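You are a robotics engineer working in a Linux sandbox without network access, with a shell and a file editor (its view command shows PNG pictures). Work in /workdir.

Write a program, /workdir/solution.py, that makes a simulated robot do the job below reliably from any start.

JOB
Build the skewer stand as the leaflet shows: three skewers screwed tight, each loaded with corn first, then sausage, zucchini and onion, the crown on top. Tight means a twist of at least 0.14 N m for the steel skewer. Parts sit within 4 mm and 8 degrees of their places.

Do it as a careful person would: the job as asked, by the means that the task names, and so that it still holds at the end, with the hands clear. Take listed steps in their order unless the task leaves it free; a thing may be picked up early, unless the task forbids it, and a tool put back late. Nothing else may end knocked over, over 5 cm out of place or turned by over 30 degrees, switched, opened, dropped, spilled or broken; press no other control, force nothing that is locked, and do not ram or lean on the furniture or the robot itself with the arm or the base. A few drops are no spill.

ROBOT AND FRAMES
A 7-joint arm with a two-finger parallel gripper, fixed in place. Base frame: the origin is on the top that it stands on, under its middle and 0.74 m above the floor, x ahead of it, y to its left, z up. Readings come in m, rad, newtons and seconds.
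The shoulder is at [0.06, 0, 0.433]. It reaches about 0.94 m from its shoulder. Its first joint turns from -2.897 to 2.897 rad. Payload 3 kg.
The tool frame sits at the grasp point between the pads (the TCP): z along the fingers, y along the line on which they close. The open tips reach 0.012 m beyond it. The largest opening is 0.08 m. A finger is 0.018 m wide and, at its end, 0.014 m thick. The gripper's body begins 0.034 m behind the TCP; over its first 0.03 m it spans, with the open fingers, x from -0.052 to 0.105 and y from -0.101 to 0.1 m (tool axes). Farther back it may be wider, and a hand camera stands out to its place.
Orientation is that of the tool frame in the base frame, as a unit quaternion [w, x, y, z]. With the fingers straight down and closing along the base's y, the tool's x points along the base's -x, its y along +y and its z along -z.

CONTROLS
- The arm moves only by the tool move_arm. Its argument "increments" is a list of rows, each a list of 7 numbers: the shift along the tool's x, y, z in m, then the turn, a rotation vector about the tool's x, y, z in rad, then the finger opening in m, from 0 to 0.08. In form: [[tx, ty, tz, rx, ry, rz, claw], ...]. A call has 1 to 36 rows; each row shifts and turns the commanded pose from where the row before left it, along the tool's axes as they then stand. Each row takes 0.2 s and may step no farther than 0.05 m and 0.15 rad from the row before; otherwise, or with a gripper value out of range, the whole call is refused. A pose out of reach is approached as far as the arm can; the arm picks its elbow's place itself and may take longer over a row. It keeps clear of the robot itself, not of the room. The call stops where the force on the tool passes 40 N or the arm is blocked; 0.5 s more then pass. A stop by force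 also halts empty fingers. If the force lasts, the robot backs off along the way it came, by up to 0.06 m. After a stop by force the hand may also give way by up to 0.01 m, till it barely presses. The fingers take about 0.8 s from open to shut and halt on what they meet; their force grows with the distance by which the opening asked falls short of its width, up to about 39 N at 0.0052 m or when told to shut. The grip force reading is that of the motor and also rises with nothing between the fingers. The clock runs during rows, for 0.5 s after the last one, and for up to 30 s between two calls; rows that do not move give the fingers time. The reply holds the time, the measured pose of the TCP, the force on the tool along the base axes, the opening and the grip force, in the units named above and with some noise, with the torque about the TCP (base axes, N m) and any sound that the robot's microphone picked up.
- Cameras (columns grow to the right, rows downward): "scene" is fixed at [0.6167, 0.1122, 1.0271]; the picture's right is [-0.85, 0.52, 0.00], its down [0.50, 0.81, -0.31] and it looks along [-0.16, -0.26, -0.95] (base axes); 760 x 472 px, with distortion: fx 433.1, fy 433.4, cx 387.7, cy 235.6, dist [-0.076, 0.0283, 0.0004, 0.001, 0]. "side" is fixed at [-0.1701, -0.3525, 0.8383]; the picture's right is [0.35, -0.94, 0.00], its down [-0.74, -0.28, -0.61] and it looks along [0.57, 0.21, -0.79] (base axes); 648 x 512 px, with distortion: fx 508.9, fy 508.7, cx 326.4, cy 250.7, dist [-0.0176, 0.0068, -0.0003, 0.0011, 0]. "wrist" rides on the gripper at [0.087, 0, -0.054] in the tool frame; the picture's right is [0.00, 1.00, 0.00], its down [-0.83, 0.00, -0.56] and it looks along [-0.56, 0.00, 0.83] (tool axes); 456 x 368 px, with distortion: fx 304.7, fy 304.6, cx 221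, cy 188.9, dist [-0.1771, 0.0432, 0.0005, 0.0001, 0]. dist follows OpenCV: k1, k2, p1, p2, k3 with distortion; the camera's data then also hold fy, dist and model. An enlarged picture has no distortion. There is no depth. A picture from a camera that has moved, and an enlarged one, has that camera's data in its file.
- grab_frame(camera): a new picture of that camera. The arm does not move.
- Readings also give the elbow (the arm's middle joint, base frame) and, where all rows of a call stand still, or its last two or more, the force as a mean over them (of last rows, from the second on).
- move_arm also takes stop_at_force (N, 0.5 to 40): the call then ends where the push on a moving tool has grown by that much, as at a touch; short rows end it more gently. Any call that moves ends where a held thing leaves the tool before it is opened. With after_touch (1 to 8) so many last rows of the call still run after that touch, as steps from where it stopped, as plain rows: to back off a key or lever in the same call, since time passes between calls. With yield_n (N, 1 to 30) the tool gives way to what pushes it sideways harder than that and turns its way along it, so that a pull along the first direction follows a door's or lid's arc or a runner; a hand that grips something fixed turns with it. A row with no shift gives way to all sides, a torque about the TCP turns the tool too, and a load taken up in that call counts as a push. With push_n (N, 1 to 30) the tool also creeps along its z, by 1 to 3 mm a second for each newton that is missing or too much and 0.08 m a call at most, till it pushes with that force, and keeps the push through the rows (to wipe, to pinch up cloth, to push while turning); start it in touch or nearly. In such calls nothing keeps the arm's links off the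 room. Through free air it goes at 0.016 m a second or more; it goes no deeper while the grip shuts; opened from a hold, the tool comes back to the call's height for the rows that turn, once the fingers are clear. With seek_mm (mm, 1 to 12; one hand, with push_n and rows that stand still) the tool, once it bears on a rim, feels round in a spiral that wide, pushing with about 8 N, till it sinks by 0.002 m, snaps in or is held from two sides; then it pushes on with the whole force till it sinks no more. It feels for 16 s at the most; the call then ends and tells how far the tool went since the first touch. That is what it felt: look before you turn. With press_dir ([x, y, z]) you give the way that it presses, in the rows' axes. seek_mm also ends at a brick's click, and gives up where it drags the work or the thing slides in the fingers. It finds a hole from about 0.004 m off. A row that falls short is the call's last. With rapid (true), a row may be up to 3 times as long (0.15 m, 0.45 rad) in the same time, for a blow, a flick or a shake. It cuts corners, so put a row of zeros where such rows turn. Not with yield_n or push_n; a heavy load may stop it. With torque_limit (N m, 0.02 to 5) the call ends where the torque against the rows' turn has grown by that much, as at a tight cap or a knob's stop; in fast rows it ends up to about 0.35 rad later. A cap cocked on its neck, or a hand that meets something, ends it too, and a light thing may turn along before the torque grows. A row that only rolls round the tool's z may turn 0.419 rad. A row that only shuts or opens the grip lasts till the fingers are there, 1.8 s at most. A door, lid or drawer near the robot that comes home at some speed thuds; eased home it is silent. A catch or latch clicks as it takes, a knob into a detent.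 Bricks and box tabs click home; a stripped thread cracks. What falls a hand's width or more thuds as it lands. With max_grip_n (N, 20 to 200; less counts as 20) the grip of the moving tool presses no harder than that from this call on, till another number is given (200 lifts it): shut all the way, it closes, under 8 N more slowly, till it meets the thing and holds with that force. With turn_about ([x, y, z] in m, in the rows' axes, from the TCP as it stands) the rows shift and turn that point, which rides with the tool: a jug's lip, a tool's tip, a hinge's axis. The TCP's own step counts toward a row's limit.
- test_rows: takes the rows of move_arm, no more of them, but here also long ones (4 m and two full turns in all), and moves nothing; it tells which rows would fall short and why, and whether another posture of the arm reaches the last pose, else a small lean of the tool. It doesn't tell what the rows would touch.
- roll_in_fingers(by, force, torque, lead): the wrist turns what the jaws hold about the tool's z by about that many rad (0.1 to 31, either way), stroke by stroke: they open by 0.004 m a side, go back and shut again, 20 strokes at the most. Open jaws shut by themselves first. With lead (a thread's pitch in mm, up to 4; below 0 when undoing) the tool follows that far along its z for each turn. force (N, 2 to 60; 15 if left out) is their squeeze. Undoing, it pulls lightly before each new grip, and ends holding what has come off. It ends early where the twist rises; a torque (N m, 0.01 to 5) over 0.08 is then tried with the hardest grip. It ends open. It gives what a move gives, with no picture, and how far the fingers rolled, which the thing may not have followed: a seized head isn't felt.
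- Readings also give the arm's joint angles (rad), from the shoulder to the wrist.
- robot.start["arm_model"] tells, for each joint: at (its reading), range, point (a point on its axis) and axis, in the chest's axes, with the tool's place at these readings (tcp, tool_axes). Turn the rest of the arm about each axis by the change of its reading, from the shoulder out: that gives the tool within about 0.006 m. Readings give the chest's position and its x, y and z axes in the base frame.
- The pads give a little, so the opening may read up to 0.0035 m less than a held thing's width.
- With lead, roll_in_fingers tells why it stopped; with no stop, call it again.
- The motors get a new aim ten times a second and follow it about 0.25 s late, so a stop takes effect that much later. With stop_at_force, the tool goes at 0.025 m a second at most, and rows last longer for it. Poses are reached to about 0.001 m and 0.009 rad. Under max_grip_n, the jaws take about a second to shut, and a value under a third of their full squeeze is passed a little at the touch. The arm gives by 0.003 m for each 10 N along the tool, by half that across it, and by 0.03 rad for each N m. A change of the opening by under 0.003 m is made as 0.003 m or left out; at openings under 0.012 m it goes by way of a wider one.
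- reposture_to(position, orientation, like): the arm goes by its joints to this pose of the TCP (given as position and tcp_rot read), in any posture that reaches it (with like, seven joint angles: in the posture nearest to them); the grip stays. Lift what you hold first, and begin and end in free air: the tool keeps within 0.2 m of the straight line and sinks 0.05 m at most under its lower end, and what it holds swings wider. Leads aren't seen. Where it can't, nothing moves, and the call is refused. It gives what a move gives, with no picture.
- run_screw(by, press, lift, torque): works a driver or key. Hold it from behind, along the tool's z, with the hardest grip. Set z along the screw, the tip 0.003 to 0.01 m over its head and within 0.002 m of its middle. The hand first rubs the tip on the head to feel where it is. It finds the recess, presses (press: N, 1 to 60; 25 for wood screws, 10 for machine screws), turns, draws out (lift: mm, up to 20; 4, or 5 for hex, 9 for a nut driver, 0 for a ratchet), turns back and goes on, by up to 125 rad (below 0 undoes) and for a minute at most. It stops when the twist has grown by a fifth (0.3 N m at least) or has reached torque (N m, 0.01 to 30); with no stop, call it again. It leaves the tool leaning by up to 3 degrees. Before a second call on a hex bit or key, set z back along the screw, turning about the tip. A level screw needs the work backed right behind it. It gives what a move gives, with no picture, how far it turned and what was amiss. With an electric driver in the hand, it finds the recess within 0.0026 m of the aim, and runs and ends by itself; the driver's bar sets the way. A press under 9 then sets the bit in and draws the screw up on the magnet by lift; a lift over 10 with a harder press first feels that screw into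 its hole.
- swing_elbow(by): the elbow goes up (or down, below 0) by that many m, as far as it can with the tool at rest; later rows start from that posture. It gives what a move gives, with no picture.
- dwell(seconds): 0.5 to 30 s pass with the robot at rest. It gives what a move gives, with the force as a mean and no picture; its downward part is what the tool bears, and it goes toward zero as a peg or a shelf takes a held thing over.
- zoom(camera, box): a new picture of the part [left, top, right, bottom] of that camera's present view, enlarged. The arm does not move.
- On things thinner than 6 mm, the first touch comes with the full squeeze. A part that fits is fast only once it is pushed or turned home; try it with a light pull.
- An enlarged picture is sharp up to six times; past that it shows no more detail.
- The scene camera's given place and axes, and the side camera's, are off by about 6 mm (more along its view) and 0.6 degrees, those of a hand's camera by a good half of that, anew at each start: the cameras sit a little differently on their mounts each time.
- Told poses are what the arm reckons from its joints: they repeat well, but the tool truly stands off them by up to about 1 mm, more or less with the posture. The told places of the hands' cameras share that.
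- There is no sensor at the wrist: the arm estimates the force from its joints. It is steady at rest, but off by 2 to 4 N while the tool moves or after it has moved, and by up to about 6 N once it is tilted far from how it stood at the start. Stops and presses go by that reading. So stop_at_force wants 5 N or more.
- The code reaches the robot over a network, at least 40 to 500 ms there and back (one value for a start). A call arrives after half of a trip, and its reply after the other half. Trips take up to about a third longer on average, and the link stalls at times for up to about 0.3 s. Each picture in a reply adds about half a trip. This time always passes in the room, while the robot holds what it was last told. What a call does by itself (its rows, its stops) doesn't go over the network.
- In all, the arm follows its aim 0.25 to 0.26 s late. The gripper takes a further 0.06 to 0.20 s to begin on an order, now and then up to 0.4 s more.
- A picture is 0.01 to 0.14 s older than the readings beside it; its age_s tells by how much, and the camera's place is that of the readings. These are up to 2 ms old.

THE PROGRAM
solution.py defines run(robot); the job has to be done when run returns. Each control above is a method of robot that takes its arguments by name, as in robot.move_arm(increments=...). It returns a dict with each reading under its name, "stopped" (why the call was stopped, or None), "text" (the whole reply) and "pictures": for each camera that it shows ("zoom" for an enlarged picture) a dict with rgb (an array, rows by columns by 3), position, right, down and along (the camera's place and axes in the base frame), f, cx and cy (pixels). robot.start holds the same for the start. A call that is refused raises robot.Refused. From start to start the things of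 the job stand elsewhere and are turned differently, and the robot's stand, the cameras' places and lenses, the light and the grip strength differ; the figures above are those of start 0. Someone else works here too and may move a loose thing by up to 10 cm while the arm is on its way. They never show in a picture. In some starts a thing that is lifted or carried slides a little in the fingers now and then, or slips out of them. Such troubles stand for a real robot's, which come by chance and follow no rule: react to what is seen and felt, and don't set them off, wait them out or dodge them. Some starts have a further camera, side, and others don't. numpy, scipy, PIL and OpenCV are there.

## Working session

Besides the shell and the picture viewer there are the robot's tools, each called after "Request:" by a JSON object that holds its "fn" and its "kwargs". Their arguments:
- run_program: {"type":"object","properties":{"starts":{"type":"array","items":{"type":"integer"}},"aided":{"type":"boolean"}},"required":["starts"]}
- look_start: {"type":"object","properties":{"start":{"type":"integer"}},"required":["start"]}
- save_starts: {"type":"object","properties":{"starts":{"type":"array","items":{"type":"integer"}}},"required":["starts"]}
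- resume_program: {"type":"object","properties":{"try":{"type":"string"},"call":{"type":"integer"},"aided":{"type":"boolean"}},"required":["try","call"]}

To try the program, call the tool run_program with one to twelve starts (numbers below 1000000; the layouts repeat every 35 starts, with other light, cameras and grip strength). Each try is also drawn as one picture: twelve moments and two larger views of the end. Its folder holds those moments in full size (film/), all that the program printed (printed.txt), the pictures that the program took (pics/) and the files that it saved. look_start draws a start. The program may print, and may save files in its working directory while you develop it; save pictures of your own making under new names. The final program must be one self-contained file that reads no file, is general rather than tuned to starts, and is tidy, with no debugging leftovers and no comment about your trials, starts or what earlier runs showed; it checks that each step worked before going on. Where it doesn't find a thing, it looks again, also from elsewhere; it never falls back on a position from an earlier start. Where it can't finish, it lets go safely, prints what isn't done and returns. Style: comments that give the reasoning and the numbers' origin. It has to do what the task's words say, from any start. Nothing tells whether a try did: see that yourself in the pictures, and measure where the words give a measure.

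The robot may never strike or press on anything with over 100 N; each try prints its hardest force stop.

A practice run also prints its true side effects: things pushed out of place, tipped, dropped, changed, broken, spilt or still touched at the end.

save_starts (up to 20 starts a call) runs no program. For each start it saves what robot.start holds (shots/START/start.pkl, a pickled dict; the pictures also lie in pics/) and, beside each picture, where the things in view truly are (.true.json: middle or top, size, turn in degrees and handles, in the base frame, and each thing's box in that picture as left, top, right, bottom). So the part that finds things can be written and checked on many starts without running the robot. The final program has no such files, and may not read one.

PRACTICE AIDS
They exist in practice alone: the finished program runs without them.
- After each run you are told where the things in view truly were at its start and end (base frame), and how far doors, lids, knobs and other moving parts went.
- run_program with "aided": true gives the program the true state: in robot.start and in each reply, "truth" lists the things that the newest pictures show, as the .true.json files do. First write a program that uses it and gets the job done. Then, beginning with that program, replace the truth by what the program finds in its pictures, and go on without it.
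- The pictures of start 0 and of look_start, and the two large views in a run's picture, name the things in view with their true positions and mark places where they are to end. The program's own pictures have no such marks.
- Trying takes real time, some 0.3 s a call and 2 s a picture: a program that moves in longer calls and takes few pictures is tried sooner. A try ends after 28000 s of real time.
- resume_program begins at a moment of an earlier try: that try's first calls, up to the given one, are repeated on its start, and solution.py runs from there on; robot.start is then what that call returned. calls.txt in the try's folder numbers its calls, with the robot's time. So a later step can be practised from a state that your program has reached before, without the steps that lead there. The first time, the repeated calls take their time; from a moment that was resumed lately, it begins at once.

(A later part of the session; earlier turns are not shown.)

Request:
{"fn": "run_program", "kwargs": {"starts": [163,158,165,170,166,171,172,173,174,175,176,177], "aided": true}}

```text
start 163: the program ran to its end; ended at 1749 s after 774 calls; force stops 0; side effects: none; picture: runs/075_start163/film.png
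truly, at the start (base frame, m): skewer pan middle [0.27, -0.331, 0.013], turned 176.0 degrees; corn wheel middle [0.577, -0.319, 0.023], turned 67.0 degrees; sausage slice middle [0.508, -0.091, 0.013], turned -159.0 degrees; zucchini slice middle [0.355, -0.122, 0.011], turned -177.0 degrees; onion slice middle [0.435, -0.383, 0.021], turned -88.0 degrees; corn wheel middle [0.23, -0.135, 0.014], turned 140.0 degrees; sausage slice middle [0.448, -0.232, 0.022], turned 28.0 degrees; zucchini slice middle [0.594, -0.403, 0.02], turned 133.0 degrees; onion slice middle [0.503, -0.396, 0.021], turned -89.0 degrees; corn wheel middle [0.666, -0.231, 0.014], turned 152.0 degrees; sausage slice middle [0.677, -0.496, 0.013], turned -161.0 degrees; zucchini slice middle [0.427, -0.09, 0.011], turned 19.0 degrees; onion slice middle [0.569, -0.536, 0.012], turned 75.0 degrees; skewer crown middle [0.098, -0.21, 0.017], turned -155.0 degrees; steel skewer middle [0.118, -0.377, 0.078], turned -142.0 degrees; steel skewer middle [0.064, -0.368, 0.078], turned 163.0 degrees
truly, at the end (base frame, m): skewer pan middle [0.271, -0.303, 0.013], turned 176.0 degrees; corn wheel middle [0.268, -0.357, 0.046], turned -125.0 degrees; zucchini slice middle [0.266, -0.261, 0.029], turned 100.0 degrees; onion slice middle [0.435, -0.383, 0.021], turned -88.0 degrees; corn wheel middle [0.235, -0.291, 0.046], turned 61.0 degrees; sausage slice middle [0.236, -0.291, 0.073], turned 8.0 degrees; zucchini slice middle [0.268, -0.357, 0.097], turned -95.0 degrees; onion slice middle [0.503, -0.396, 0.021], turned -89.0 degrees; corn wheel middle [0.309, -0.297, 0.046], turned -116.0 degrees; sausage slice middle [0.308, -0.297, 0.073], turned -44.0 degrees; zucchini slice middle [0.236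, -0.291, 0.097], turned -99.0 degrees; onion slice middle [0.569, -0.536, 0.012], turned 75.0 degrees; skewer crown middle [0.098, -0.21, 0.017], turned -155.0 degrees; steel skewer middle [0.236, -0.291, 0.092], turned -41.0 degrees; steel skewer middle [0.268, -0.357, 0.092], turned -76.0 degrees; steel skewer middle [0.308, -0.296, 0.092], turned -61.0 degrees
draw [0.0001 0.03   0.    ] 0.02652760159630875
Try 1 to screw on skewer 2 failed: stopped in row 4: the held thing left the tool; the commanded pose is now the measured one
Try 1 to put corn on skewer 1 failed: the corn does not look as it should
Try 1 to put zucchini on skewer 1 failed: stopped in row 10: the held thing left the tool; the commanded pose is now the measured one
Try 2 to put zucchini on skewer 1 failed: there is no way to grip the fallen zucchini
Try 1 to put zucchini on skewer 3 failed: there is no way to grip the fallen zucchini
Try 2 to put zucchini on skewer 3 failed: there is no way to grip the fallen zucchini
Try 3 to put zucchini on skewer 3 failed: there is no way to grip the fallen zucchini
Try 4 to put zucchini on skewer 3 failed: there is no way to grip the fallen zucchini
Try 5 to put zucchini on skewer 3 failed: there is no way to grip the fallen zucchini
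Try 6 to put zucchini on skewer 3 failed: there is no way to grip the fallen zucchini
Try 7 to put zucchini on skewer 3 failed: there is no way to grip the fallen zucchini
Try 8 to put zucchini on skewer 3 failed: there is no way to grip the fallen zucchini
Not done: put zucchini on skewer 3, put onion on skewer 1, put onion on skewer 2, put onion on skewer 3, put the crown on.

start 158: the program ran to its end; ended at 1101 s after 624 calls; force stops 0; side effects: none; picture: runs/075_start158/film.png
truly, at the start (base frame, m): skewer pan middle [0.282, -0.305, 0.013], turned 176.0 degrees; corn wheel middle [0.414, -0.301, 0.023], turned -175.0 degrees; sausage slice middle [0.555, -0.575, 0.013], turned -146.0 degrees; zucchini slice middle [0.67, -0.339, 0.011], turned -65.0 degrees; onion slice middle [0.664, -0.234, 0.012], turned -12.0 degrees; corn wheel middle [0.335, -0.13, 0.014], turned -114.0 degrees; sausage slice middle [0.267, -0.445, 0.013], turned -26.0 degrees; zucchini slice middle [0.412, -0.115, 0.011], turned -5.0 degrees; onion slice middle [0.545, -0.47, 0.021], turned 134.0 degrees; corn wheel middle [0.592, -0.225, 0.023], turned -158.0 degrees; sausage slice middle [0.439, -0.237, 0.022], turned -174.0 degrees; zucchini slice middle [0.332, -0.454, 0.011], turned -174.0 degrees; onion slice middle [0.43, -0.446, 0.021], turned -49.0 degrees; skewer crown middle [0.122, -0.293, 0.017], turned 179.0 degrees; steel skewer middle [0.149, -0.449, 0.078], turned 176.0 degrees; steel skewer middle [0.076, -0.404, 0.078], turned -160.0 degrees
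truly, at the end (base frame, m): skewer pan middle [0.267, -0.284, 0.013], turned 174.0 degrees; corn wheel middle [0.232, -0.271, 0.046], turned -150.0 degrees; sausage slice middle [0.26, -0.337, 0.073], turned -176.0 degrees; zucchini slice middle [0.304, -0.279, 0.097], turned 27.0 degrees; onion slice middle [0.304, -0.278, 0.12], turned 78.0 degrees; corn wheel middle [0.26, -0.337, 0.046], turned -142.0 degrees; sausage slice middle [0.232, -0.271, 0.073], turned -2.0 degrees; zucchini slice middle [0.261, -0.338, 0.097], turned 117.0 degrees; onion slice middle [0.261, -0.337, 0.12], turned -141.0 degrees; corn wheel middle [0.304, -0.278, 0.046], turned -171.0 degrees; sausage slice middle [0.304, -0.279, 0.073], turned -171.0 degrees; zucchini slice middle [0.232, -0.271, 0.097], turned -137.0 degrees; onion slice middle [0.231, -0.271, 0.12], turned -6.0 degrees; skewer crown middle [0.276, -0.291, 0.149], turned -67.0 degrees; steel skewer middle [0.232, -0.271, 0.092], turned -10.0 degrees; steel skewer middle [0.261, -0.338, 0.092], turned -9.0 degrees
draw [-0.0213  0.0211  0.    ] 0.03
Try 1 to screw on skewer 3 failed: stopped in row 4: the held thing left the tool; the commanded pose is now the measured one
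Try 1 to put corn on skewer 3 failed: the corn does not look as it should
Try 1 to put sausage on skewer 2 failed: the sausage has slid in the fingers
The stand is built.

start 165: the program ran to its end; ended at 1209 s after 591 calls; force stops 0; side effects: none; picture: runs/075_start165/film.png
truly, at the start (base frame, m): skewer pan middle [0.277, 0.306, 0.013], turned -95.0 degrees; corn wheel middle [0.111, 0.573, 0.014], turned 106.0 degrees; sausage slice middle [0.417, 0.715, 0.013], turned 159.0 degrees; zucchini slice middle [0.586, 0.602, 0.011], turned 144.0 degrees; onion slice middle [0.505, 0.707, 0.012], turned -83.0 degrees; corn wheel middle [0.225, 0.555, 0.023], turned -50.0 degrees; sausage slice middle [0.271, 0.741, 0.013], turned 156.0 degrees; zucchini slice middle [0.099, 0.364, 0.011], turned 145.0 degrees; onion slice middle [0.447, 0.602, 0.021], turned -4.0 degrees; corn wheel middle [0.225, 0.482, 0.023], turned -10.0 degrees; sausage slice middle [0.211, 0.651, 0.022], turned -163.0 degrees; zucchini slice middle [0.298, 0.48, 0.02], turned 7.0 degrees; onion slice middle [0.408, 0.48, 0.021], turned 54.0 degrees; skewer crown middle [0.319, 0.126, 0.017], turned -54.0 degrees; steel skewer middle [0.456, 0.277, 0.078], turned -93.0 degrees; steel skewer middle [0.423, 0.103, 0.078], turned -88.0 degrees
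truly, at the end (base frame, m): skewer pan middle [0.274, 0.305, 0.013], turned -96.0 degrees; corn wheel middle [0.268, 0.342, 0.046], turned 136.0 degrees; sausage slice middle [0.327, 0.299, 0.073], turned -71.0 degrees; zucchini slice middle [0.269, 0.341, 0.097], turned -156.0 degrees; onion slice middle [0.269, 0.342, 0.12], turned 158.0 degrees; corn wheel middle [0.328, 0.298, 0.046], turned 49.0 degrees; sausage slice middle [0.269, 0.342, 0.073], turned -109.0 degrees; zucchini slice middle [0.328, 0.299, 0.097], turned 168.0 degrees; onion slice middle [0.328, 0.299, 0.12], turned 147.0 degrees; corn wheel middle [0.261, 0.27, 0.046], turned -1.0 degrees; sausage slice middle [0.261, 0.27, 0.073], turned 110.0 degrees; zucchini slice middle [0.26, 0.269, 0.097], turned 8.0 degrees; onion slice middle [0.261, 0.269, 0.12], turned 86.0 degrees; skewer crown middle [0.281, 0.312, 0.149], turned 24.0 degrees; steel skewer middle [0.261, 0.27, 0.092], turned 134.0 degrees; steel skewer middle [0.328, 0.299, 0.092], turned -19.0 degrees
Try 1 to put sausage on skewer 1 failed: the sausage does not look as it should
pull zucchini [-0.0599 -0.0041  0.    ]
The stand is built.

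start 170: the program ran to its end; ended at 1127 s after 600 calls; force stops 0; side effects: none; picture: runs/075_start170/film.png
truly, at the start (base frame, m): skewer pan middle [0.312, -0.366, 0.013], turned -179.0 degrees; corn wheel middle [0.637, -0.245, 0.023], turned -9.0 degrees; sausage slice middle [0.534, -0.043, 0.013], turned -58.0 degrees; zucchini slice middle [0.732, -0.207, 0.011], turned 114.0 degrees; onion slice middle [0.589, -0.601, 0.012], turned -98.0 degrees; corn wheel middle [0.719, -0.328, 0.014], turned 35.0 degrees; sausage slice middle [0.605, -0.389, 0.022], turned 9.0 degrees; zucchini slice middle [0.552, -0.256, 0.02], turned 21.0 degrees; onion slice middle [0.598, -0.531, 0.012], turned 77.0 degrees; corn wheel middle [0.539, -0.118, 0.014], turned 64.0 degrees; sausage slice middle [0.465, -0.332, 0.022], turned 133.0 degrees; zucchini slice middle [0.681, -0.531, 0.011], turned 108.0 degrees; onion slice middle [0.484, -0.392, 0.021], turned 176.0 degrees; skewer crown middle [0.273, -0.105, 0.017], turned -101.0 degrees; steel skewer middle [0.142, -0.334, 0.078], turned 158.0 degrees; steel skewer middle [0.117, -0.414, 0.078], turned 140.0 degrees
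truly, at the end (base frame, m): skewer pan middle [0.312, -0.365, 0.013], turned -179.0 degrees; corn wheel middle [0.313, -0.418, 0.046], turned 112.0 degrees; sausage slice middle [0.349, -0.354, 0.073], turned 88.0 degrees; zucchini slice middle [0.349, -0.355, 0.097], turned -141.0 degrees; onion slice middle [0.349, -0.354, 0.12], turned 31.0 degrees; corn wheel middle [0.349, -0.355, 0.046], turned 134.0 degrees; sausage slice middle [0.313, -0.418, 0.073], turned 32.0 degrees; zucchini slice middle [0.276, -0.356, 0.097], turned 88.0 degrees; onion slice middle [0.313, -0.417, 0.12], turned -64.0 degrees; corn wheel middle [0.277, -0.355, 0.046], turned 79.0 degrees; sausage slice middle [0.276, -0.355, 0.073], turned 72.0 degrees; zucchini slice middle [0.313, -0.418, 0.097], turned -147.0 degrees; onion slice middle [0.276, -0.356, 0.12], turned 43.0 degrees; skewer crown middle [0.313, -0.386, 0.149], turned -179.0 degrees; steel skewer middle [0.276, -0.355, 0.092], turned -89.0 degrees; steel skewer middle [0.313, -0.418, 0.092], turned -62.0 degrees
pull onion [0.0393 0.081  0.    ]
The stand is built.

start 166: the program ran to its end; ended at 1125 s after 582 calls; force stops 0; side effects: none; picture: runs/075_start166/film.png
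truly, at the start (base frame, m): skewer pan middle [0.38, -0.263, 0.013], turned 180.0 degrees; corn wheel middle [0.769, -0.432, 0.014], turned -160.0 degrees; sausage slice middle [0.764, -0.262, 0.013], turned -98.0 degrees; zucchini slice middle [0.569, -0.121, 0.016], turned -44.0 degrees; onion slice middle [0.442, -0.399, 0.012], turned -91.0 degrees; corn wheel middle [0.595, -0.256, 0.023], turned 51.0 degrees; sausage slice middle [0.479, -0.094, 0.013], turned 79.0 degrees; zucchini slice middle [0.658, -0.552, 0.011], turned -70.0 degrees; onion slice middle [0.627, -0.329, 0.021], turned 163.0 degrees; corn wheel middle [0.535, -0.374, 0.023], turned -70.0 degrees; sausage slice middle [0.78, -0.089, 0.013], turned 149.0 degrees; zucchini slice middle [0.6, 0.006, 0.011], turned 89.0 degrees; onion slice middle [0.408, -0.068, 0.012], turned 106.0 degrees; skewer crown middle [0.21, -0.218, 0.017], turned 150.0 degrees; steel skewer middle [0.256, -0.309, 0.078], turned -178.0 degrees; steel skewer middle [0.252, -0.367, 0.078], turned 169.0 degrees
truly, at the end (base frame, m): skewer pan middle [0.38, -0.261, 0.013], turned 179.0 degrees; corn wheel middle [0.416, -0.253, 0.046], turned -48.0 degrees; sausage slice middle [0.379, -0.316, 0.073], turned -11.0 degrees; zucchini slice middle [0.344, -0.252, 0.097], turned -179.0 degrees; onion slice middle [0.344, -0.252, 0.12], turned -14.0 degrees; corn wheel middle [0.379, -0.316, 0.046], turned 169.0 degrees; sausage slice middle [0.343, -0.251, 0.073], turned 37.0 degrees; zucchini slice middle [0.416, -0.253, 0.097], turned -112.0 degrees; onion slice middle [0.416, -0.253, 0.12], turned 100.0 degrees; corn wheel middle [0.343, -0.252, 0.046], turned -153.0 degrees; sausage slice middle [0.416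, -0.252, 0.073], turned -114.0 degrees; zucchini slice middle [0.38, -0.315, 0.097], turned -154.0 degrees; onion slice middle [0.379, -0.315, 0.12], turned -135.0 degrees; skewer crown middle [0.38, -0.284, 0.149], turned 179.0 degrees; steel skewer middle [0.344, -0.252, 0.092], turned -75.0 degrees; steel skewer middle [0.379, -0.315, 0.092], turned -109.0 degrees
pull zucchini [0.0309 0.0845 0.    ]
Try 1 to put onion on skewer 1 failed: stopped in row 4: the held thing left the tool; the commanded pose is now the measured one
The stand is built.

start 171: the program ran to its end; ended at 2402 s after 1048 calls; force stops 0; side effects: none; picture: runs/075_start171/film.png
truly, at the start (base frame, m): skewer pan middle [0.33, -0.313, 0.013], turned 180.0 degrees; corn wheel middle [0.679, -0.07, 0.014], turned 152.0 degrees; sausage slice middle [0.553, -0.196, 0.022], turned 137.0 degrees; zucchini slice middle [0.3, -0.133, 0.011], turned 115.0 degrees; onion slice middle [0.604, -0.567, 0.012], turned -73.0 degrees; corn wheel middle [0.72, -0.173, 0.014], turned -57.0 degrees; sausage slice middle [0.556, -0.409, 0.022], turned 87.0 degrees; zucchini slice middle [0.337, -0.451, 0.011], turned -167.0 degrees; onion slice middle [0.725, -0.333, 0.012], turned -152.0 degrees; corn wheel middle [0.486, -0.345, 0.023], turned -79.0 degrees; sausage slice middle [0.726, -0.52, 0.013], turned 152.0 degrees; zucchini slice middle [0.465, -0.071, 0.011], turned -122.0 degrees; onion slice middle [0.48, -0.446, 0.021], turned -49.0 degrees; skewer crown middle [0.135, -0.193, 0.017], turned -168.0 degrees; steel skewer middle [0.211, -0.422, 0.078], turned 170.0 degrees; steel skewer middle [0.14, -0.44, 0.078], turned 162.0 degrees
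truly, at the end (base frame, m): skewer pan middle [0.328, -0.303, 0.013], turned 175.0 degrees; corn wheel middle [0.365, -0.296, 0.046], turned 57.0 degrees; sausage slice middle [0.324, -0.356, 0.073], turned -107.0 degrees; zucchini slice middle [0.324, -0.356, 0.097], turned -131.0 degrees; onion slice middle [0.293, -0.29, 0.144], turned 62.0 degrees; corn wheel middle [0.324, -0.357, 0.046], turned 43.0 degrees; sausage slice middle [0.293, -0.29, 0.073], turned 69.0 degrees; zucchini slice middle [0.293, -0.29, 0.097], turned -145.0 degrees; onion slice middle [0.324, -0.357, 0.12], turned -75.0 degrees; corn wheel middle [0.293, -0.291, 0.046], turned -71.0 degrees; sausage slice middle [0.365, -0.297, 0.073], turned 72.0 degrees; zucchini slice middle [0.365, -0.297, 0.097], turned -98.0 degrees; onion slice middle [0.293, -0.291, 0.12], turned 45.0 degrees; skewer crown middle [0.135, -0.193, 0.017], turned -168.0 degrees; steel skewer middle [0.324, -0.357, 0.092], turned -53.0 degrees; steel skewer middle [0.365, -0.297, 0.092], turned -46.0 degrees
Try 1 to put onion on skewer 1 failed: stopped in row 16: the held thing left the tool; the commanded pose is now the measured one
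pull onion [-0.0511  0.0741  0.    ]
Try 1 to put onion on skewer 3 failed: the onion is not where it was
Try 2 to put onion on skewer 3 failed: no onion is to be seen
Try 3 to put onion on skewer 3 failed: no onion is to be seen
pull onion [-0.051   0.0741  0.    ]
Try 4 to put onion on skewer 3 failed: the onion is not where it was
pull onion None
Try 5 to put onion on skewer 3 failed: there is no way to reach the onion
Try 6 to put onion on skewer 3 failed: no onion is to be seen
Try 7 to put onion on skewer 3 failed: no onion is to be seen
pull onion [-0.051   0.0741  0.    ]
Try 8 to put onion on skewer 3 failed: the onion is not where it was
Not done: put onion on skewer 3, put the crown on.

start 172: the program ran to its end; ended at 1179 s after 546 calls; force stops 0; side effects: none; picture: runs/075_start172/film.png
truly, at the start (base frame, m): skewer pan middle [0.275, -0.31, 0.013], turned -179.0 degrees; corn wheel middle [0.347, -0.135, 0.014], turned 165.0 degrees; sausage slice middle [0.544, -0.491, 0.018], turned 27.0 degrees; zucchini slice middle [0.451, -0.094, 0.011], turned 27.0 degrees; onion slice middle [0.667, -0.195, 0.012], turned 126.0 degrees; corn wheel middle [0.435, -0.216, 0.023], turned 168.0 degrees; sausage slice middle [0.528, -0.405, 0.022], turned 100.0 degrees; zucchini slice middle [0.585, -0.363, 0.02], turned 95.0 degrees; onion slice middle [0.672, -0.327, 0.012], turned 77.0 degrees; corn wheel middle [0.572, -0.58, 0.014], turned -82.0 degrees; sausage slice middle [0.303, -0.443, 0.013], turned 81.0 degrees; zucchini slice middle [0.586, -0.205, 0.02], turned 20.0 degrees; onion slice middle [0.43, -0.445, 0.021], turned -49.0 degrees; skewer crown middle [0.053, -0.222, 0.017], turned -160.0 degrees;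 steel skewer middle [0.14, -0.458, 0.078], turned -171.0 degrees; steel skewer middle [0.059, -0.405, 0.078], turned 164.0 degrees
truly, at the end (base frame, m): skewer pan middle [0.275, -0.308, 0.013], turned -179.0 degrees; corn wheel middle [0.275, -0.362, 0.046], turned 128.0 degrees; sausage slice middle [0.311, -0.299, 0.073], turned -112.0 degrees; zucchini slice middle [0.239, -0.299, 0.097], turned 46.0 degrees; onion slice middle [0.312, -0.298, 0.12], turned 141.0 degrees; corn wheel middle [0.238, -0.299, 0.046], turned 176.0 degrees; sausage slice middle [0.275, -0.362, 0.073], turned 146.0 degrees; zucchini slice middle [0.276, -0.361, 0.097], turned -152.0 degrees; onion slice middle [0.276, -0.361, 0.12], turned 175.0 degrees; corn wheel middle [0.311, -0.298, 0.046], turned 1.0 degrees; sausage slice middle [0.238, -0.3, 0.073], turned 151.0 degrees; zucchini slice middle [0.311, -0.298, 0.097], turned -144.0 degrees; onion slice middle [0.238, -0.299, 0.12], turned 11.0 degrees; skewer crown middle [0.284, -0.314, 0.149], turned -59.0 degrees; steel skewer middle [0.238, -0.299, 0.092], turned 10.0 degrees; steel skewer middle [0.276, -0.362, 0.092], turned -37.0 degrees
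The stand is built.

start 173: the program ran to its end; ended at 1045 s after 558 calls; force stops 0; side effects: none; picture: runs/075_start173/film.png
truly, at the start (base frame, m): skewer pan middle [0.402, 0.099, 0.013], turned -134.0 degrees; corn wheel middle [0.267, 0.224, 0.014], turned -118.0 degrees; sausage slice middle [0.469, 0.478, 0.013], turned 110.0 degrees; zucchini slice middle [0.643, 0.314, 0.02], turned 137.0 degrees; onion slice middle [0.814, 0.204, 0.012], turned 64.0 degrees; corn wheel middle [0.433, 0.323, 0.02], turned -173.0 degrees; sausage slice middle [0.361, 0.407, 0.013], turned 126.0 degrees; zucchini slice middle [0.562, 0.189, 0.02], turned -90.0 degrees; onion slice middle [0.654, 0.443, 0.012], turned 13.0 degrees; corn wheel middle [0.61, 0.109, 0.023], turned 73.0 degrees; sausage slice middle [0.468, -0.028, 0.013], turned -38.0 degrees; zucchini slice middle [0.584, 0.365, 0.02], turned -48.0 degrees; onion slice middle [0.711, 0.218, 0.021], turned 78.0 degrees; skewer crown middle [0.268, -0.008, 0.017], turned -134.0 degrees; steel skewer middle [0.394, -0.088, 0.078], turned -124.0 degrees; steel skewer middle [0.351, -0.121, 0.078], turned -149.0 degrees
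truly, at the end (base frame, m): skewer pan middle [0.398, 0.103, 0.013], turned -134.0 degrees; corn wheel middle [0.366, 0.083, 0.046], turned -101.0 degrees; sausage slice middle [0.416, 0.136, 0.073], turned 140.0 degrees; zucchini slice middle [0.417, 0.136, 0.097], turned 167.0 degrees; onion slice middle [0.437, 0.066, 0.12], turned -153.0 degrees; corn wheel middle [0.416, 0.136, 0.046], turned -143.0 degrees; sausage slice middle [0.437, 0.067, 0.073], turned 83.0 degrees; zucchini slice middle [0.366, 0.083, 0.097], turned -111.0 degrees; onion slice middle [0.416, 0.136, 0.12], turned 133.0 degrees; corn wheel middle [0.437, 0.066, 0.046], turned -105.0 degrees; sausage slice middle [0.366, 0.083, 0.073], turned 22.0 degrees; zucchini slice middle [0.437, 0.066, 0.097], turned 89.0 degrees; onion slice middle [0.366, 0.083, 0.12], turned -22.0 degrees; skewer crown middle [0.415, 0.087, 0.149], turned -134.0 degrees; steel skewer middle [0.366, 0.083, 0.092], turned -47.0 degrees; steel skewer middle [0.437, 0.066, 0.092], turned -73.0 degrees
The stand is built.

start 174: the program ran to its end; ended at 1307 s after 712 calls; force stops 0; side effects: none; picture: runs/075_start174/film.png
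truly, at the start (base frame, m): skewer pan middle [0.339, 0.11, 0.013], turned 38.0 degrees; corn wheel middle [0.655, 0.227, 0.023], turned 112.0 degrees; sausage slice middle [0.796, 0.224, 0.013], turned -42.0 degrees; zucchini slice middle [0.59, 0.405, 0.011], turned -140.0 degrees; onion slice middle [0.703, 0.152, 0.019], turned -85.0 degrees; corn wheel middle [0.51, 0.289, 0.023], turned -122.0 degrees; sausage slice middle [0.458, -0.042, 0.013], turned 154.0 degrees; zucchini slice middle [0.421, 0.252, 0.02], turned -155.0 degrees; onion slice middle [0.502, 0.059, 0.012], turned -21.0 degrees; corn wheel middle [0.359, 0.397, 0.014], turned -17.0 degrees; sausage slice middle [0.703, 0.315, 0.013], turned 92.0 degrees; zucchini slice middle [0.51, 0.493, 0.011], turned 89.0 degrees; onion slice middle [0.534, 0.207, 0.021], turned 177.0 degrees; skewer crown middle [0.24, -0.031, 0.017], turned -138.0 degrees; steel skewer middle [0.381, -0.089, 0.078], turned -153.0 degrees; steel skewer middle [0.327, -0.132, 0.078], turned -111.0 degrees
truly, at the end (base frame, m): skewer pan middle [0.331, 0.109, 0.013], turned 37.0 degrees; corn wheel middle [0.365, 0.123, 0.046], turned 164.0 degrees; sausage slice middle [0.365, 0.123, 0.073], turned 92.0 degrees; zucchini slice middle [0.298, 0.152, 0.097], turned -8.0 degrees; onion slice middle [0.365, 0.123, 0.12], turned 171.0 degrees; corn wheel middle [0.307, 0.08, 0.046], turned 171.0 degrees; sausage slice middle [0.308, 0.079, 0.073], turned 77.0 degrees; zucchini slice middle [0.308, 0.08, 0.097], turned 120.0 degrees; onion slice middle [0.307, 0.08, 0.12], turned -1.0 degrees; corn wheel middle [0.298, 0.152, 0.046], turned -33.0 degrees; sausage slice middle [0.298, 0.151, 0.073], turned -123.0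 degrees; zucchini slice middle [0.365, 0.123, 0.097], turned -140.0 degrees; onion slice middle [0.299, 0.152, 0.12], turned -107.0 degrees; skewer crown middle [0.334, 0.12, 0.149], turned -83.0 degrees; steel skewer middle [0.308, 0.08, 0.092], turned -86.0 degrees; steel skewer middle [0.299, 0.152, 0.092], turned -22.0 degrees
Try 1 to put the crown on failed: there is no way to reach the crown
Try 2 to put the crown on failed: there is no way to reach the crown
Try 3 to put the crown on failed: there is no way to reach the crown
Try 4 to put the crown on failed: there is no way to reach the crown
The stand is built.

start 175: the program ran to its end; ended at 1120 s after 544 calls; force stops 0; side effects: none; picture: runs/075_start175/film.png
truly, at the start (base frame, m): skewer pan middle [0.311, -0.214, 0.013], turned -178.0 degrees; corn wheel middle [0.707, -0.281, 0.014], turned -23.0 degrees; sausage slice middle [0.471, -0.276, 0.022], turned 126.0 degrees; zucchini slice middle [0.465, -0.035, 0.011], turned 60.0 degrees; onion slice middle [0.632, -0.387, 0.019], turned -56.0 degrees; corn wheel middle [0.524, 0.043, 0.014], turned 74.0 degrees; sausage slice middle [0.675, -0.047, 0.013], turned -151.0 degrees; zucchini slice middle [0.236, -0.06, 0.011], turned 119.0 degrees; onion slice middle [0.615, -0.163, 0.021], turned 67.0 degrees; corn wheel middle [0.481, -0.198, 0.023], turned 106.0 degrees; sausage slice middle [0.385, -0.068, 0.013], turned 84.0 degrees; zucchini slice middle [0.325, -0.352, 0.011], turned 179.0 degrees; onion slice middle [0.573, -0.042, 0.012], turned -84.0 degrees; skewer crown middle [0.102, -0.22, 0.017], turned 171.0 degrees; steel skewer middle [0.259, -0.351, 0.078], turned -152.0 degrees; steel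 skewer middle [0.13, -0.308, 0.078], turned -179.0 degrees
truly, at the end (base frame, m): skewer pan middle [0.309, -0.204, 0.013], turned -180.0 degrees; corn wheel middle [0.345, -0.194, 0.046], turned 75.0 degrees; sausage slice middle [0.31, -0.257, 0.073], turned 113.0 degrees; zucchini slice middle [0.345, -0.194, 0.097], turned -32.0 degrees; onion slice middle [0.345, -0.194, 0.12], turned -95.0 degrees; corn wheel middle [0.309, -0.258, 0.046], turned 89.0 degrees; sausage slice middle [0.345, -0.194, 0.073], turned 115.0 degrees; zucchini slice middle [0.309, -0.258, 0.097], turned 104.0 degrees; onion slice middle [0.273, -0.194, 0.12], turned 114.0 degrees; corn wheel middle [0.273, -0.195, 0.046], turned 137.0 degrees; sausage slice middle [0.273, -0.194, 0.073], turned -4.0 degrees; zucchini slice middle [0.273, -0.195, 0.097], turned -100.0 degrees; onion slice middle [0.309, -0.257, 0.12], turned -113.0 degrees; skewer crown middle [0.31, -0.226, 0.149], turned -180.0 degrees; steel skewer middle [0.273, -0.194, 0.092], turned -62.0 degrees; steel skewer middle [0.309, -0.257, 0.092], turned -104.0 degrees
The stand is built.

start 176: the program ran to its end; ended at 1037 s after 621 calls; force stops 0; side effects: none; picture: runs/075_start176/film.png
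truly, at the start (base frame, m): skewer pan middle [0.214, -0.361, 0.013], turned -178.0 degrees; corn wheel middle [0.604, -0.125, 0.014], turned -86.0 degrees; sausage slice middle [0.362, -0.224, 0.022], turned 36.0 degrees; zucchini slice middle [0.623, -0.416, 0.011], turned 179.0 degrees; onion slice middle [0.49, -0.135, 0.012], turned -133.0 degrees; corn wheel middle [0.282, -0.208, 0.014], turned 39.0 degrees; sausage slice middle [0.561, -0.463, 0.022], turned 44.0 degrees; zucchini slice middle [0.512, -0.229, 0.02], turned 60.0 degrees; onion slice middle [0.578, -0.3, 0.017], turned -179.0 degrees; corn wheel middle [0.324, -0.085, 0.014], turned -58.0 degrees; sausage slice middle [0.537, -0.542, 0.013], turned 153.0 degrees; zucchini slice middle [0.461, -0.432, 0.02], turned 85.0 degrees; onion slice middle [0.475, -0.304, 0.021], turned 154.0 degrees; skewer crown middle [-0.011, -0.311, 0.017], turned -168.0 degrees; steel skewer middle [0.068, -0.425, 0.078], turned 163.0 degrees; steel skewer middle [0.006, -0.417, 0.078], turned 158.0 degrees
truly, at the end (base frame, m): skewer pan middle [0.214, -0.357, 0.013], turned -178.0 degrees; corn wheel middle [0.25, -0.346, 0.046], turned 142.0 degrees; sausage slice middle [0.25, -0.346, 0.073], turned 84.0 degrees; zucchini slice middle [0.216, -0.41, 0.097], turned -104.0 degrees; onion slice middle [0.216, -0.41, 0.12], turned -12.0 degrees; corn wheel middle [0.177, -0.348, 0.046], turned -19.0 degrees; sausage slice middle [0.215, -0.411, 0.073], turned 133.0 degrees; zucchini slice middle [0.177, -0.349, 0.097], turned 107.0 degrees; onion slice middle [0.249, -0.346, 0.12], turned -162.0 degrees; corn wheel middle [0.215, -0.411, 0.046], turned 66.0 degrees; sausage slice middle [0.178, -0.349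, 0.073], turned -113.0 degrees; zucchini slice middle [0.25, -0.346, 0.097], turned -52.0 degrees; onion slice middle [0.177, -0.349, 0.12], turned 179.0 degrees; skewer crown middle [0.214, -0.379, 0.149], turned -178.0 degrees; steel skewer middle [0.177, -0.349, 0.092], turned -59.0 degrees; steel skewer middle [0.216, -0.41, 0.092], turned -72.0 degrees
Try 1 to put sausage on skewer 1 failed: the sausage has slid in the fingers
Try 1 to put zucchini on skewer 1 failed: stopped in row 6: the held thing left the tool; the commanded pose is now the measured one
The stand is built.

start 177: the program ran to its end; ended at 1267 s after 602 calls; force stops 0; side effects: none; picture: runs/075_start177/film.png
truly, at the start (base frame, m): skewer pan middle [0.42, 0.047, 0.013], turned -135.0 degrees; corn wheel middle [0.63, 0.393, 0.014], turned -60.0 degrees; sausage slice middle [0.826, 0.053, 0.013], turned -176.0 degrees; zucchini slice middle [0.599, 0.282, 0.02], turned 29.0 degrees; onion slice middle [0.678, 0.197, 0.021], turned -118.0 degrees; corn wheel middle [0.607, 0.064, 0.023], turned 179.0 degrees; sausage slice middle [0.293, 0.243, 0.013], turned 33.0 degrees; zucchini slice middle [0.526, 0.435, 0.011], turned 20.0 degrees; onion slice middle [0.541, 0.237, 0.021], turned 38.0 degrees; corn wheel middle [0.286, 0.005, 0.014], turned 133.0 degrees; sausage slice middle [0.47, -0.088, 0.013], turned -176.0 degrees; zucchini slice middle [0.548, 0.142, 0.02], turned 17.0 degrees; onion slice middle [0.733, 0.285, 0.012], turned -179.0 degrees; skewer crown middle [0.327, -0.081, 0.017], turned -123.0 degrees; steel skewer middle [0.409, -0.12, 0.078], turned -120.0 degrees; steel skewer middle [0.35, -0.183, 0.078], turned -138.0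 degrees
truly, at the end (base frame, m): skewer pan middle [0.419, 0.052, 0.013], turned -135.0 degrees; corn wheel middle [0.438, 0.084, 0.046], turned 42.0 degrees; sausage slice middle [0.438, 0.084, 0.073], turned 157.0 degrees; zucchini slice middle [0.457, 0.014, 0.097], turned 148.0 degrees; onion slice middle [0.457, 0.013, 0.12], turned 1.0 degrees; corn wheel middle [0.458, 0.014, 0.046], turned -32.0 degrees; sausage slice middle [0.457, 0.015, 0.073], turned -12.0 degrees; zucchini slice middle [0.438, 0.083, 0.097], turned -74.0 degrees; onion slice middle [0.386, 0.032, 0.12], turned 50.0 degrees; corn wheel middle [0.387, 0.033, 0.046], turned 168.0 degrees; sausage slice middle [0.387, 0.033, 0.073], turned -120.0 degrees; zucchini slice middle [0.387, 0.033, 0.097], turned -21.0 degrees; onion slice middle [0.438, 0.085, 0.12], turned -75.0 degrees; skewer crown middle [0.43, 0.054, 0.149], turned -15.0 degrees; steel skewer middle [0.387, 0.033, 0.092], turned -36.0 degrees; steel skewer middle [0.457, 0.014, 0.092], turned -62.0 degrees
pull sausage [-0.0267  0.0537  0.    ]
The stand is built.
```

```bash
cd /workdir; sed -n '/LOAD onion 0/,$p' runs/075_start171/trace.txt | grep -v elbow | cut -c1-170 | head -60; echo; sed -n '/LOAD zucchini 0/,$p' runs/075_start163/trace.txt | grep -v elbow | cut -c1-190 | head -50; echo;  sed -n '/LOAD crown/,$p' runs/075_start174/trace.txt | cut -c1-170; head -1 runs/075_start174/trace.txt
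```

```text
477/885 LOAD onion 0
482/897   locate 2 onion True [ 0.48  -0.446  0.009] tilt 0 true-est [ 0.2 -0.5  0. ] tilt 0
482/897   plan gap 30 lean 0.00 r 0.61 twist -73 q3 -0.09
488/909   ! stopped in row 16: the held thing left the tool z 0.1955 F [-6.1, -8.1, 2.7]
>> Try 1 to put onion on skewer 1 failed: stopped in row 16: the held thing left the tool; the commanded pose is now the measured one
511/972   examine onion [-0.089 -0.367  0.023] None
541/1054   examine onion [ 0.303 -0.187  0.023] None
554/1086   follow_pan [-4.4  6.1] -5.94 deg true-est [-0.5  0.3  0. ] tilt 0
554/1086 LOAD onion 0
560/1096   locate 2 onion True [ 0.605 -0.567  0.   ] tilt 0 true-est [-1.3  0.3  0. ] tilt 0
562/1099   locate 3 onion True [ 0.605 -0.568  0.   ] tilt 0 true-est [-1.1  0.5  0. ] tilt 0
562/1099   plan gap 14 lean 0.75 r 0.79 twist 114 q3 -0.16
569/1113   held o 0.0431 ref-est [ 0.1 -0.  -0. ] now-ref [ 0.6 -0.  -0. ] 0.1 deg s0.60 true-est [ 0.1 -0.6 -0.5] tilt 0
569/1113   pan moved [-0.4  0.5] -0.04 deg
573/1122   ! stopped in row 20: touch z 0.1525 F [0.7, -1.0, -0.5]
573/1122   sink off [ 0.2 -0.2] -> [ 1.  -0.2] z 0.1321
593/1150   in_place True looks 5 true-est [ 0.3 -0.5  0. ] tilt 0
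593/1150 LOAD onion 1
598/1160   locate 2 onion True [ 0.726 -0.333  0.   ] tilt 0 true-est [-0.8 -0.   0. ] tilt 0
598/1160   plan gap 16 lean 0.30 r 0.74 twist 42 q3 -0.12
605/1170   held o 0.0446 ref-est [-0.   0.1 -0.4] now-ref [ 0.1 -0.  -0. ] 0.2 deg s0.90 true-est [-1.  -0.3 -0.1] tilt 0
610/1180   sink off [-0.2 -0.7] -> [-0.2 -0.1] z 0.1289
614/1184   in_place True looks 1 true-est [-0.2 -0.5  0. ] tilt 0
614/1184 LOAD onion 2
640/1256   examine onion [-0.089 -0.365  0.023] None
654/1305   reposture from [-1.07 -0.4  -0.5   2.63 -0.25  0.87 -0.8 ]
>> pull onion [-0.0511  0.0741  0.    ]
>> Try 1 to put onion on skewer 3 failed: the onion is not where it was
674/1363   follow_pan [-0.2  0.1] -0.19 deg true-est [-0.5 -0.1  0. ] tilt 0
674/1363 LOAD onion 2
700/1438   examine onion [-0.089 -0.365  0.023] None
>> Try 2 to put onion on skewer 3 failed: no onion is to be seen
726/1510   follow_pan [0.  0.1] 0.06 deg true-est [-0.5 -0.2  0. ] tilt 0
726/1510 LOAD onion 2
752/1582   examine onion [-0.088 -0.366  0.023] None
>> Try 3 to put onion on skewer 3 failed: no onion is to be seen
778/1654   follow_pan [ 0.2 -0.1] 0.06 deg true-est [-0.7 -0.1  0. ] tilt 0
778/1654 LOAD onion 2
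805/1728   examine onion [-0.089 -0.366  0.023] None
>> pull onion [-0.051   0.0741  0.    ]
>> Try 4 to put onion on skewer 3 failed: the onion is not where it was
834/1818   follow_pan [-0.3 -0. ] -0.13 deg true-est [-0.5 -0.   0. ] tilt 0
834/1818 LOAD onion 2
851/1871   examine onion [-0.089 -0.365  0.023] None
>> pull onion None
>> Try 5 to put onion on skewer 3 failed: there is no way to reach the onion
883/1954   follow_pan [0.2 0. ] 0.04 deg true-est [-0.7 -0.1  0. ] tilt 0
883/1954 LOAD onion 2
894/1981   examine onion [-0.085 -0.365  0.023] None
907/2015   reposture from [-0.27 -0.35  0.1   2.64  0.05  0.86 -0.04]
>> Try 6 to put onion on skewer 3 failed: no onion is to be seen
941/2088   follow_pan [0.  0.1] 0.08 deg true-est [-0.7 -0.1  0. ] tilt 0
941/2088 LOAD onion 2
962/2143   reposture from [-1.37 -0.38 -0.48  2.63 -0.23  0.87 -0.83]
970/2164   examine onion [-0.09  -0.367  0.023] None
>> Try 7 to put onion on skewer 3 failed: no onion is to be seen
997/2238   follow_pan [-0.1 -0. ] 0.04 deg true-est [-0.6 -0.1  0. ] tilt 0
997/2238 LOAD onion 2
1018/2293   reposture from [-1.5  -0.38 -0.35  2.64 -0.17  0.86 -0.88]
1026/2314   examine onion [-0.088 -0.365  0.023] None

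497/1096 LOAD zucchini 0
502/1106   locate 2 zucchini True [ 0.355 -0.123  0.   ] tilt 0 true-est [-0.3  0.6  0. ] tilt 0
502/1106   plan gap 24 lean 0.30 r 0.32 twist 60 q3 0.43
508/1117   ! stopped in row 10: the held thing left the tool heard: thud z 0.2112 F [1.2, -1.1, 0.6]
>> Try 1 to put zucchini on skewer 1 failed: stopped in row 10: the held thing left the tool; the commanded pose is now the measured one
518/1148   examine zucchini [ 0.265 -0.262  0.022] (array([ 0.277, -0.259,  0.028]), 'tilt 88', 'true-est [0.  0.8 0.4] tilt 90')
>> Try 2 to put zucchini on skewer 1 failed: there is no way to grip the fallen zucchini
527/1165   follow_pan [ 0.3 -0.3] 0.11 deg true-est [-0.7  0.3  0. ] tilt 0
527/1165 LOAD zucchini 0
532/1175   locate 2 zucchini True [ 0.427 -0.09   0.   ] tilt 0 true-est [-0.   0.4  0. ] tilt 0
532/1175   plan gap 30 lean 0.30 r 0.38 twist 21 q3 0.23
539/1187   held o 0.0409 ref-est [-0.4 -0.1 -0.1] now-ref [-0.2 -0.   0.1] 0.1 deg s0.83 true-est [-0.7 -0.6 -0.6] tilt 0
543/1197   sink off [0.2 0.1] -> [0.4 0.4] z 0.1297
547/1201   in_place True looks 1 true-est [0.4 0.3 0. ] tilt 0
547/1201 LOAD zucchini 1
552/1209   locate 2 zucchini True [ 0.594 -0.403  0.009] tilt 0 true-est [0.1 0.5 0. ] tilt 0
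552/1209   plan gap 29 lean 0.00 r 0.67 twist -15 q3 0.13
559/1223   held o 0.0395 ref-est [-0.2 -0.2  0.1] now-ref [0.7 0.2 0.7] 0.4 deg s0.85 true-est [-0.1 -1.7  0.3] tilt 0
559/1223   pan moved [0.7 0.1] -0.00 deg
564/1230   ! stopped in row 9: touch z 0.1829 F [0.1, -0.9, 0.7]
564/1230   sink off [0.1 0.1] -> [-0.1  0.7] z 0.1658
566/1231   held o 0.0395 ref-est [-0.2  0.   0.1] now-ref [ 0.3  0.  -0.1] 0.3 deg s0.84 true-est [-0.  -0.8  0.4] tilt 0
571/1239   ! stopped in row 9: touch z 0.1847 F [0.6, -0.9, 1.9]
571/1239   sink off [ 0.1 -0.1] -> [0.5 0.8] z 0.1676
573/1240   held o 0.0395 ref-est [-0.2  0.   0.1] now-ref [ 0.1  0.  -0. ] 0.3 deg s0.83 true-est [-0.7 -0.9  0.8] tilt 1
578/1250   sink off [-0.2 -0. ] -> [-0.4 -0.1] z 0.1294
582/1254   in_place True looks 1 true-est [-0.2 -0.5  0. ] tilt 0
582/1254 LOAD zucchini 2
601/1313   examine zucchini [ 0.269 -0.262  0.022] (array([ 0.277, -0.258,  0.029]), 'tilt 87', 'true-est [-0.4  0.3 -0.2] tilt 90')
>> Try 1 to put zucchini on skewer 3 failed: there is no way to grip the fallen zucchini
610/1330   follow_pan [-0.4 -0.3] -0.03 deg true-est [-0.7  0.3  0. ] tilt 0
610/1330 LOAD zucchini 2
626/1371   examine zucchini [ 0.266 -0.262  0.022] (array([ 0.277, -0.258,  0.029]), 'tilt 87', 'true-est [-0.2 -0.  -0.5] tilt 90')
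>> Try 2 to put zucchini on skewer 3 failed: there is no way to grip the fallen zucchini
635/1388   follow_pan [0.1 0. ] -0.02 deg true-est [-0.8  0.3  0. ] tilt 0
635/1388 LOAD zucchini 2
650/1432   examine zucchini [ 0.269 -0.261  0.022] (array([ 0.277, -0.259,  0.029]), 'tilt 89', 'true-est [-0.3  0.5 -0.5] tilt 90')
>> Try 3 to put zucchini on skewer 3 failed: there is no way to grip the fallen zucchini
659/1449   follow_pan [ 0.2 -0. ] 0.01 deg true-est [-0.9  0.3  0. ] tilt 0
659/1449 LOAD zucchini 2
674/1494   examine zucchini [ 0.268 -0.263  0.022] (array([ 0.277, -0.259,  0.028]), 'tilt 86', 'true-est [-0.   0.8  0.1] tilt 90')
>> Try 4 to put zucchini on skewer 3 failed: there is no way to grip the fallen zucchini
683/1511   follow_pan [-0.1 -0.1] 0.07 deg true-est [-0.8  0.4  0. ] tilt 0
683/1511 LOAD zucchini 2
698/1555   examine zucchini [ 0.268 -0.262  0.022] (array([ 0.277, -0.258,  0.028]), 'tilt 88', 'true-est [-0.4  0.3  0.2] tilt 90')
>> Try 5 to put zucchini on skewer 3 failed: there is no way to grip the fallen zucchini
707/1571   follow_pan [-0.1  0.1] -0.06 deg true-est [-0.7  0.3  0. ] tilt 0
707/1571 LOAD zucchini 2
722/1615   examine zucchini [ 0.268 -0.263  0.022] (array([ 0.276, -0.258,  0.028]), 'tilt 85', 'true-est [0.6 0.2 0.1] tilt 90')
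>> Try 6 to put zucchini on skewer 3 failed: there is no way to grip the fallen zucchini

635/1199 LOAD crown 2
637/1206   elbow 0.70 -> 0.21 q3 0.53 [ 0.2 -0.4 -0.1]
637/1206   reposture from [-0.14 -0.41  0.53  2.64  0.26  0.88 -1.2 ]
>> Try 1 to put the crown on failed: there is no way to reach the crown
648/1219   follow_pan [-0.1 -0. ] 0.22 deg true-est [0.9 0.1 0. ] tilt 0
648/1219 LOAD crown 2
>> Try 2 to put the crown on failed: there is no way to reach the crown
657/1229   follow_pan [0.2 0. ] -0.09 deg true-est [0.6 0.1 0. ] tilt 0
657/1229 LOAD crown 2
>> Try 3 to put the crown on failed: there is no way to reach the crown
666/1239   follow_pan [-0.1 -0. ] 0.08 deg true-est [0.7 0.1 0. ] tilt 0
666/1239 LOAD crown 2
>> Try 4 to put the crown on failed: there is no way to reach the crown
675/1249   follow_pan [-0.   0.1] -0.07 deg true-est [0.7 0.  0. ] tilt 0
675/1249 LOAD crown 2
680/1260   locate 2 crown True [ 0.232 -0.023  0.   ] tilt 0 true-est [  4.6 -17.7   0. ] tilt 0
680/1260   plan gap 10 lean 0.75 r 0.17 twist -40 q3 0.16
687/1269   held o 0.0229 ref-est [-0.2  0.3 -0.3] now-ref [0.2 0.2 0.2] 0.1 deg s0.77 true-est [17.5 -7.1  0.1] tilt 0
691/1277   ! stopped in row 20: touch z 0.1613 F [0.3, 0.4, -0.2]
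691/1277   sink off [ 0.1 -0.2] -> [-0.4 -0.3] z 0.1321
711/1303   in_place True looks 5 true-est [17.1 -6.7  0. ] tilt 0
>> The stand is built.
712/1307 END real 1317 cpu 67
24/28   elbow 0.22 -> 0.15 q3 0.88 [ 0.2 -0.1 -0.1]
```

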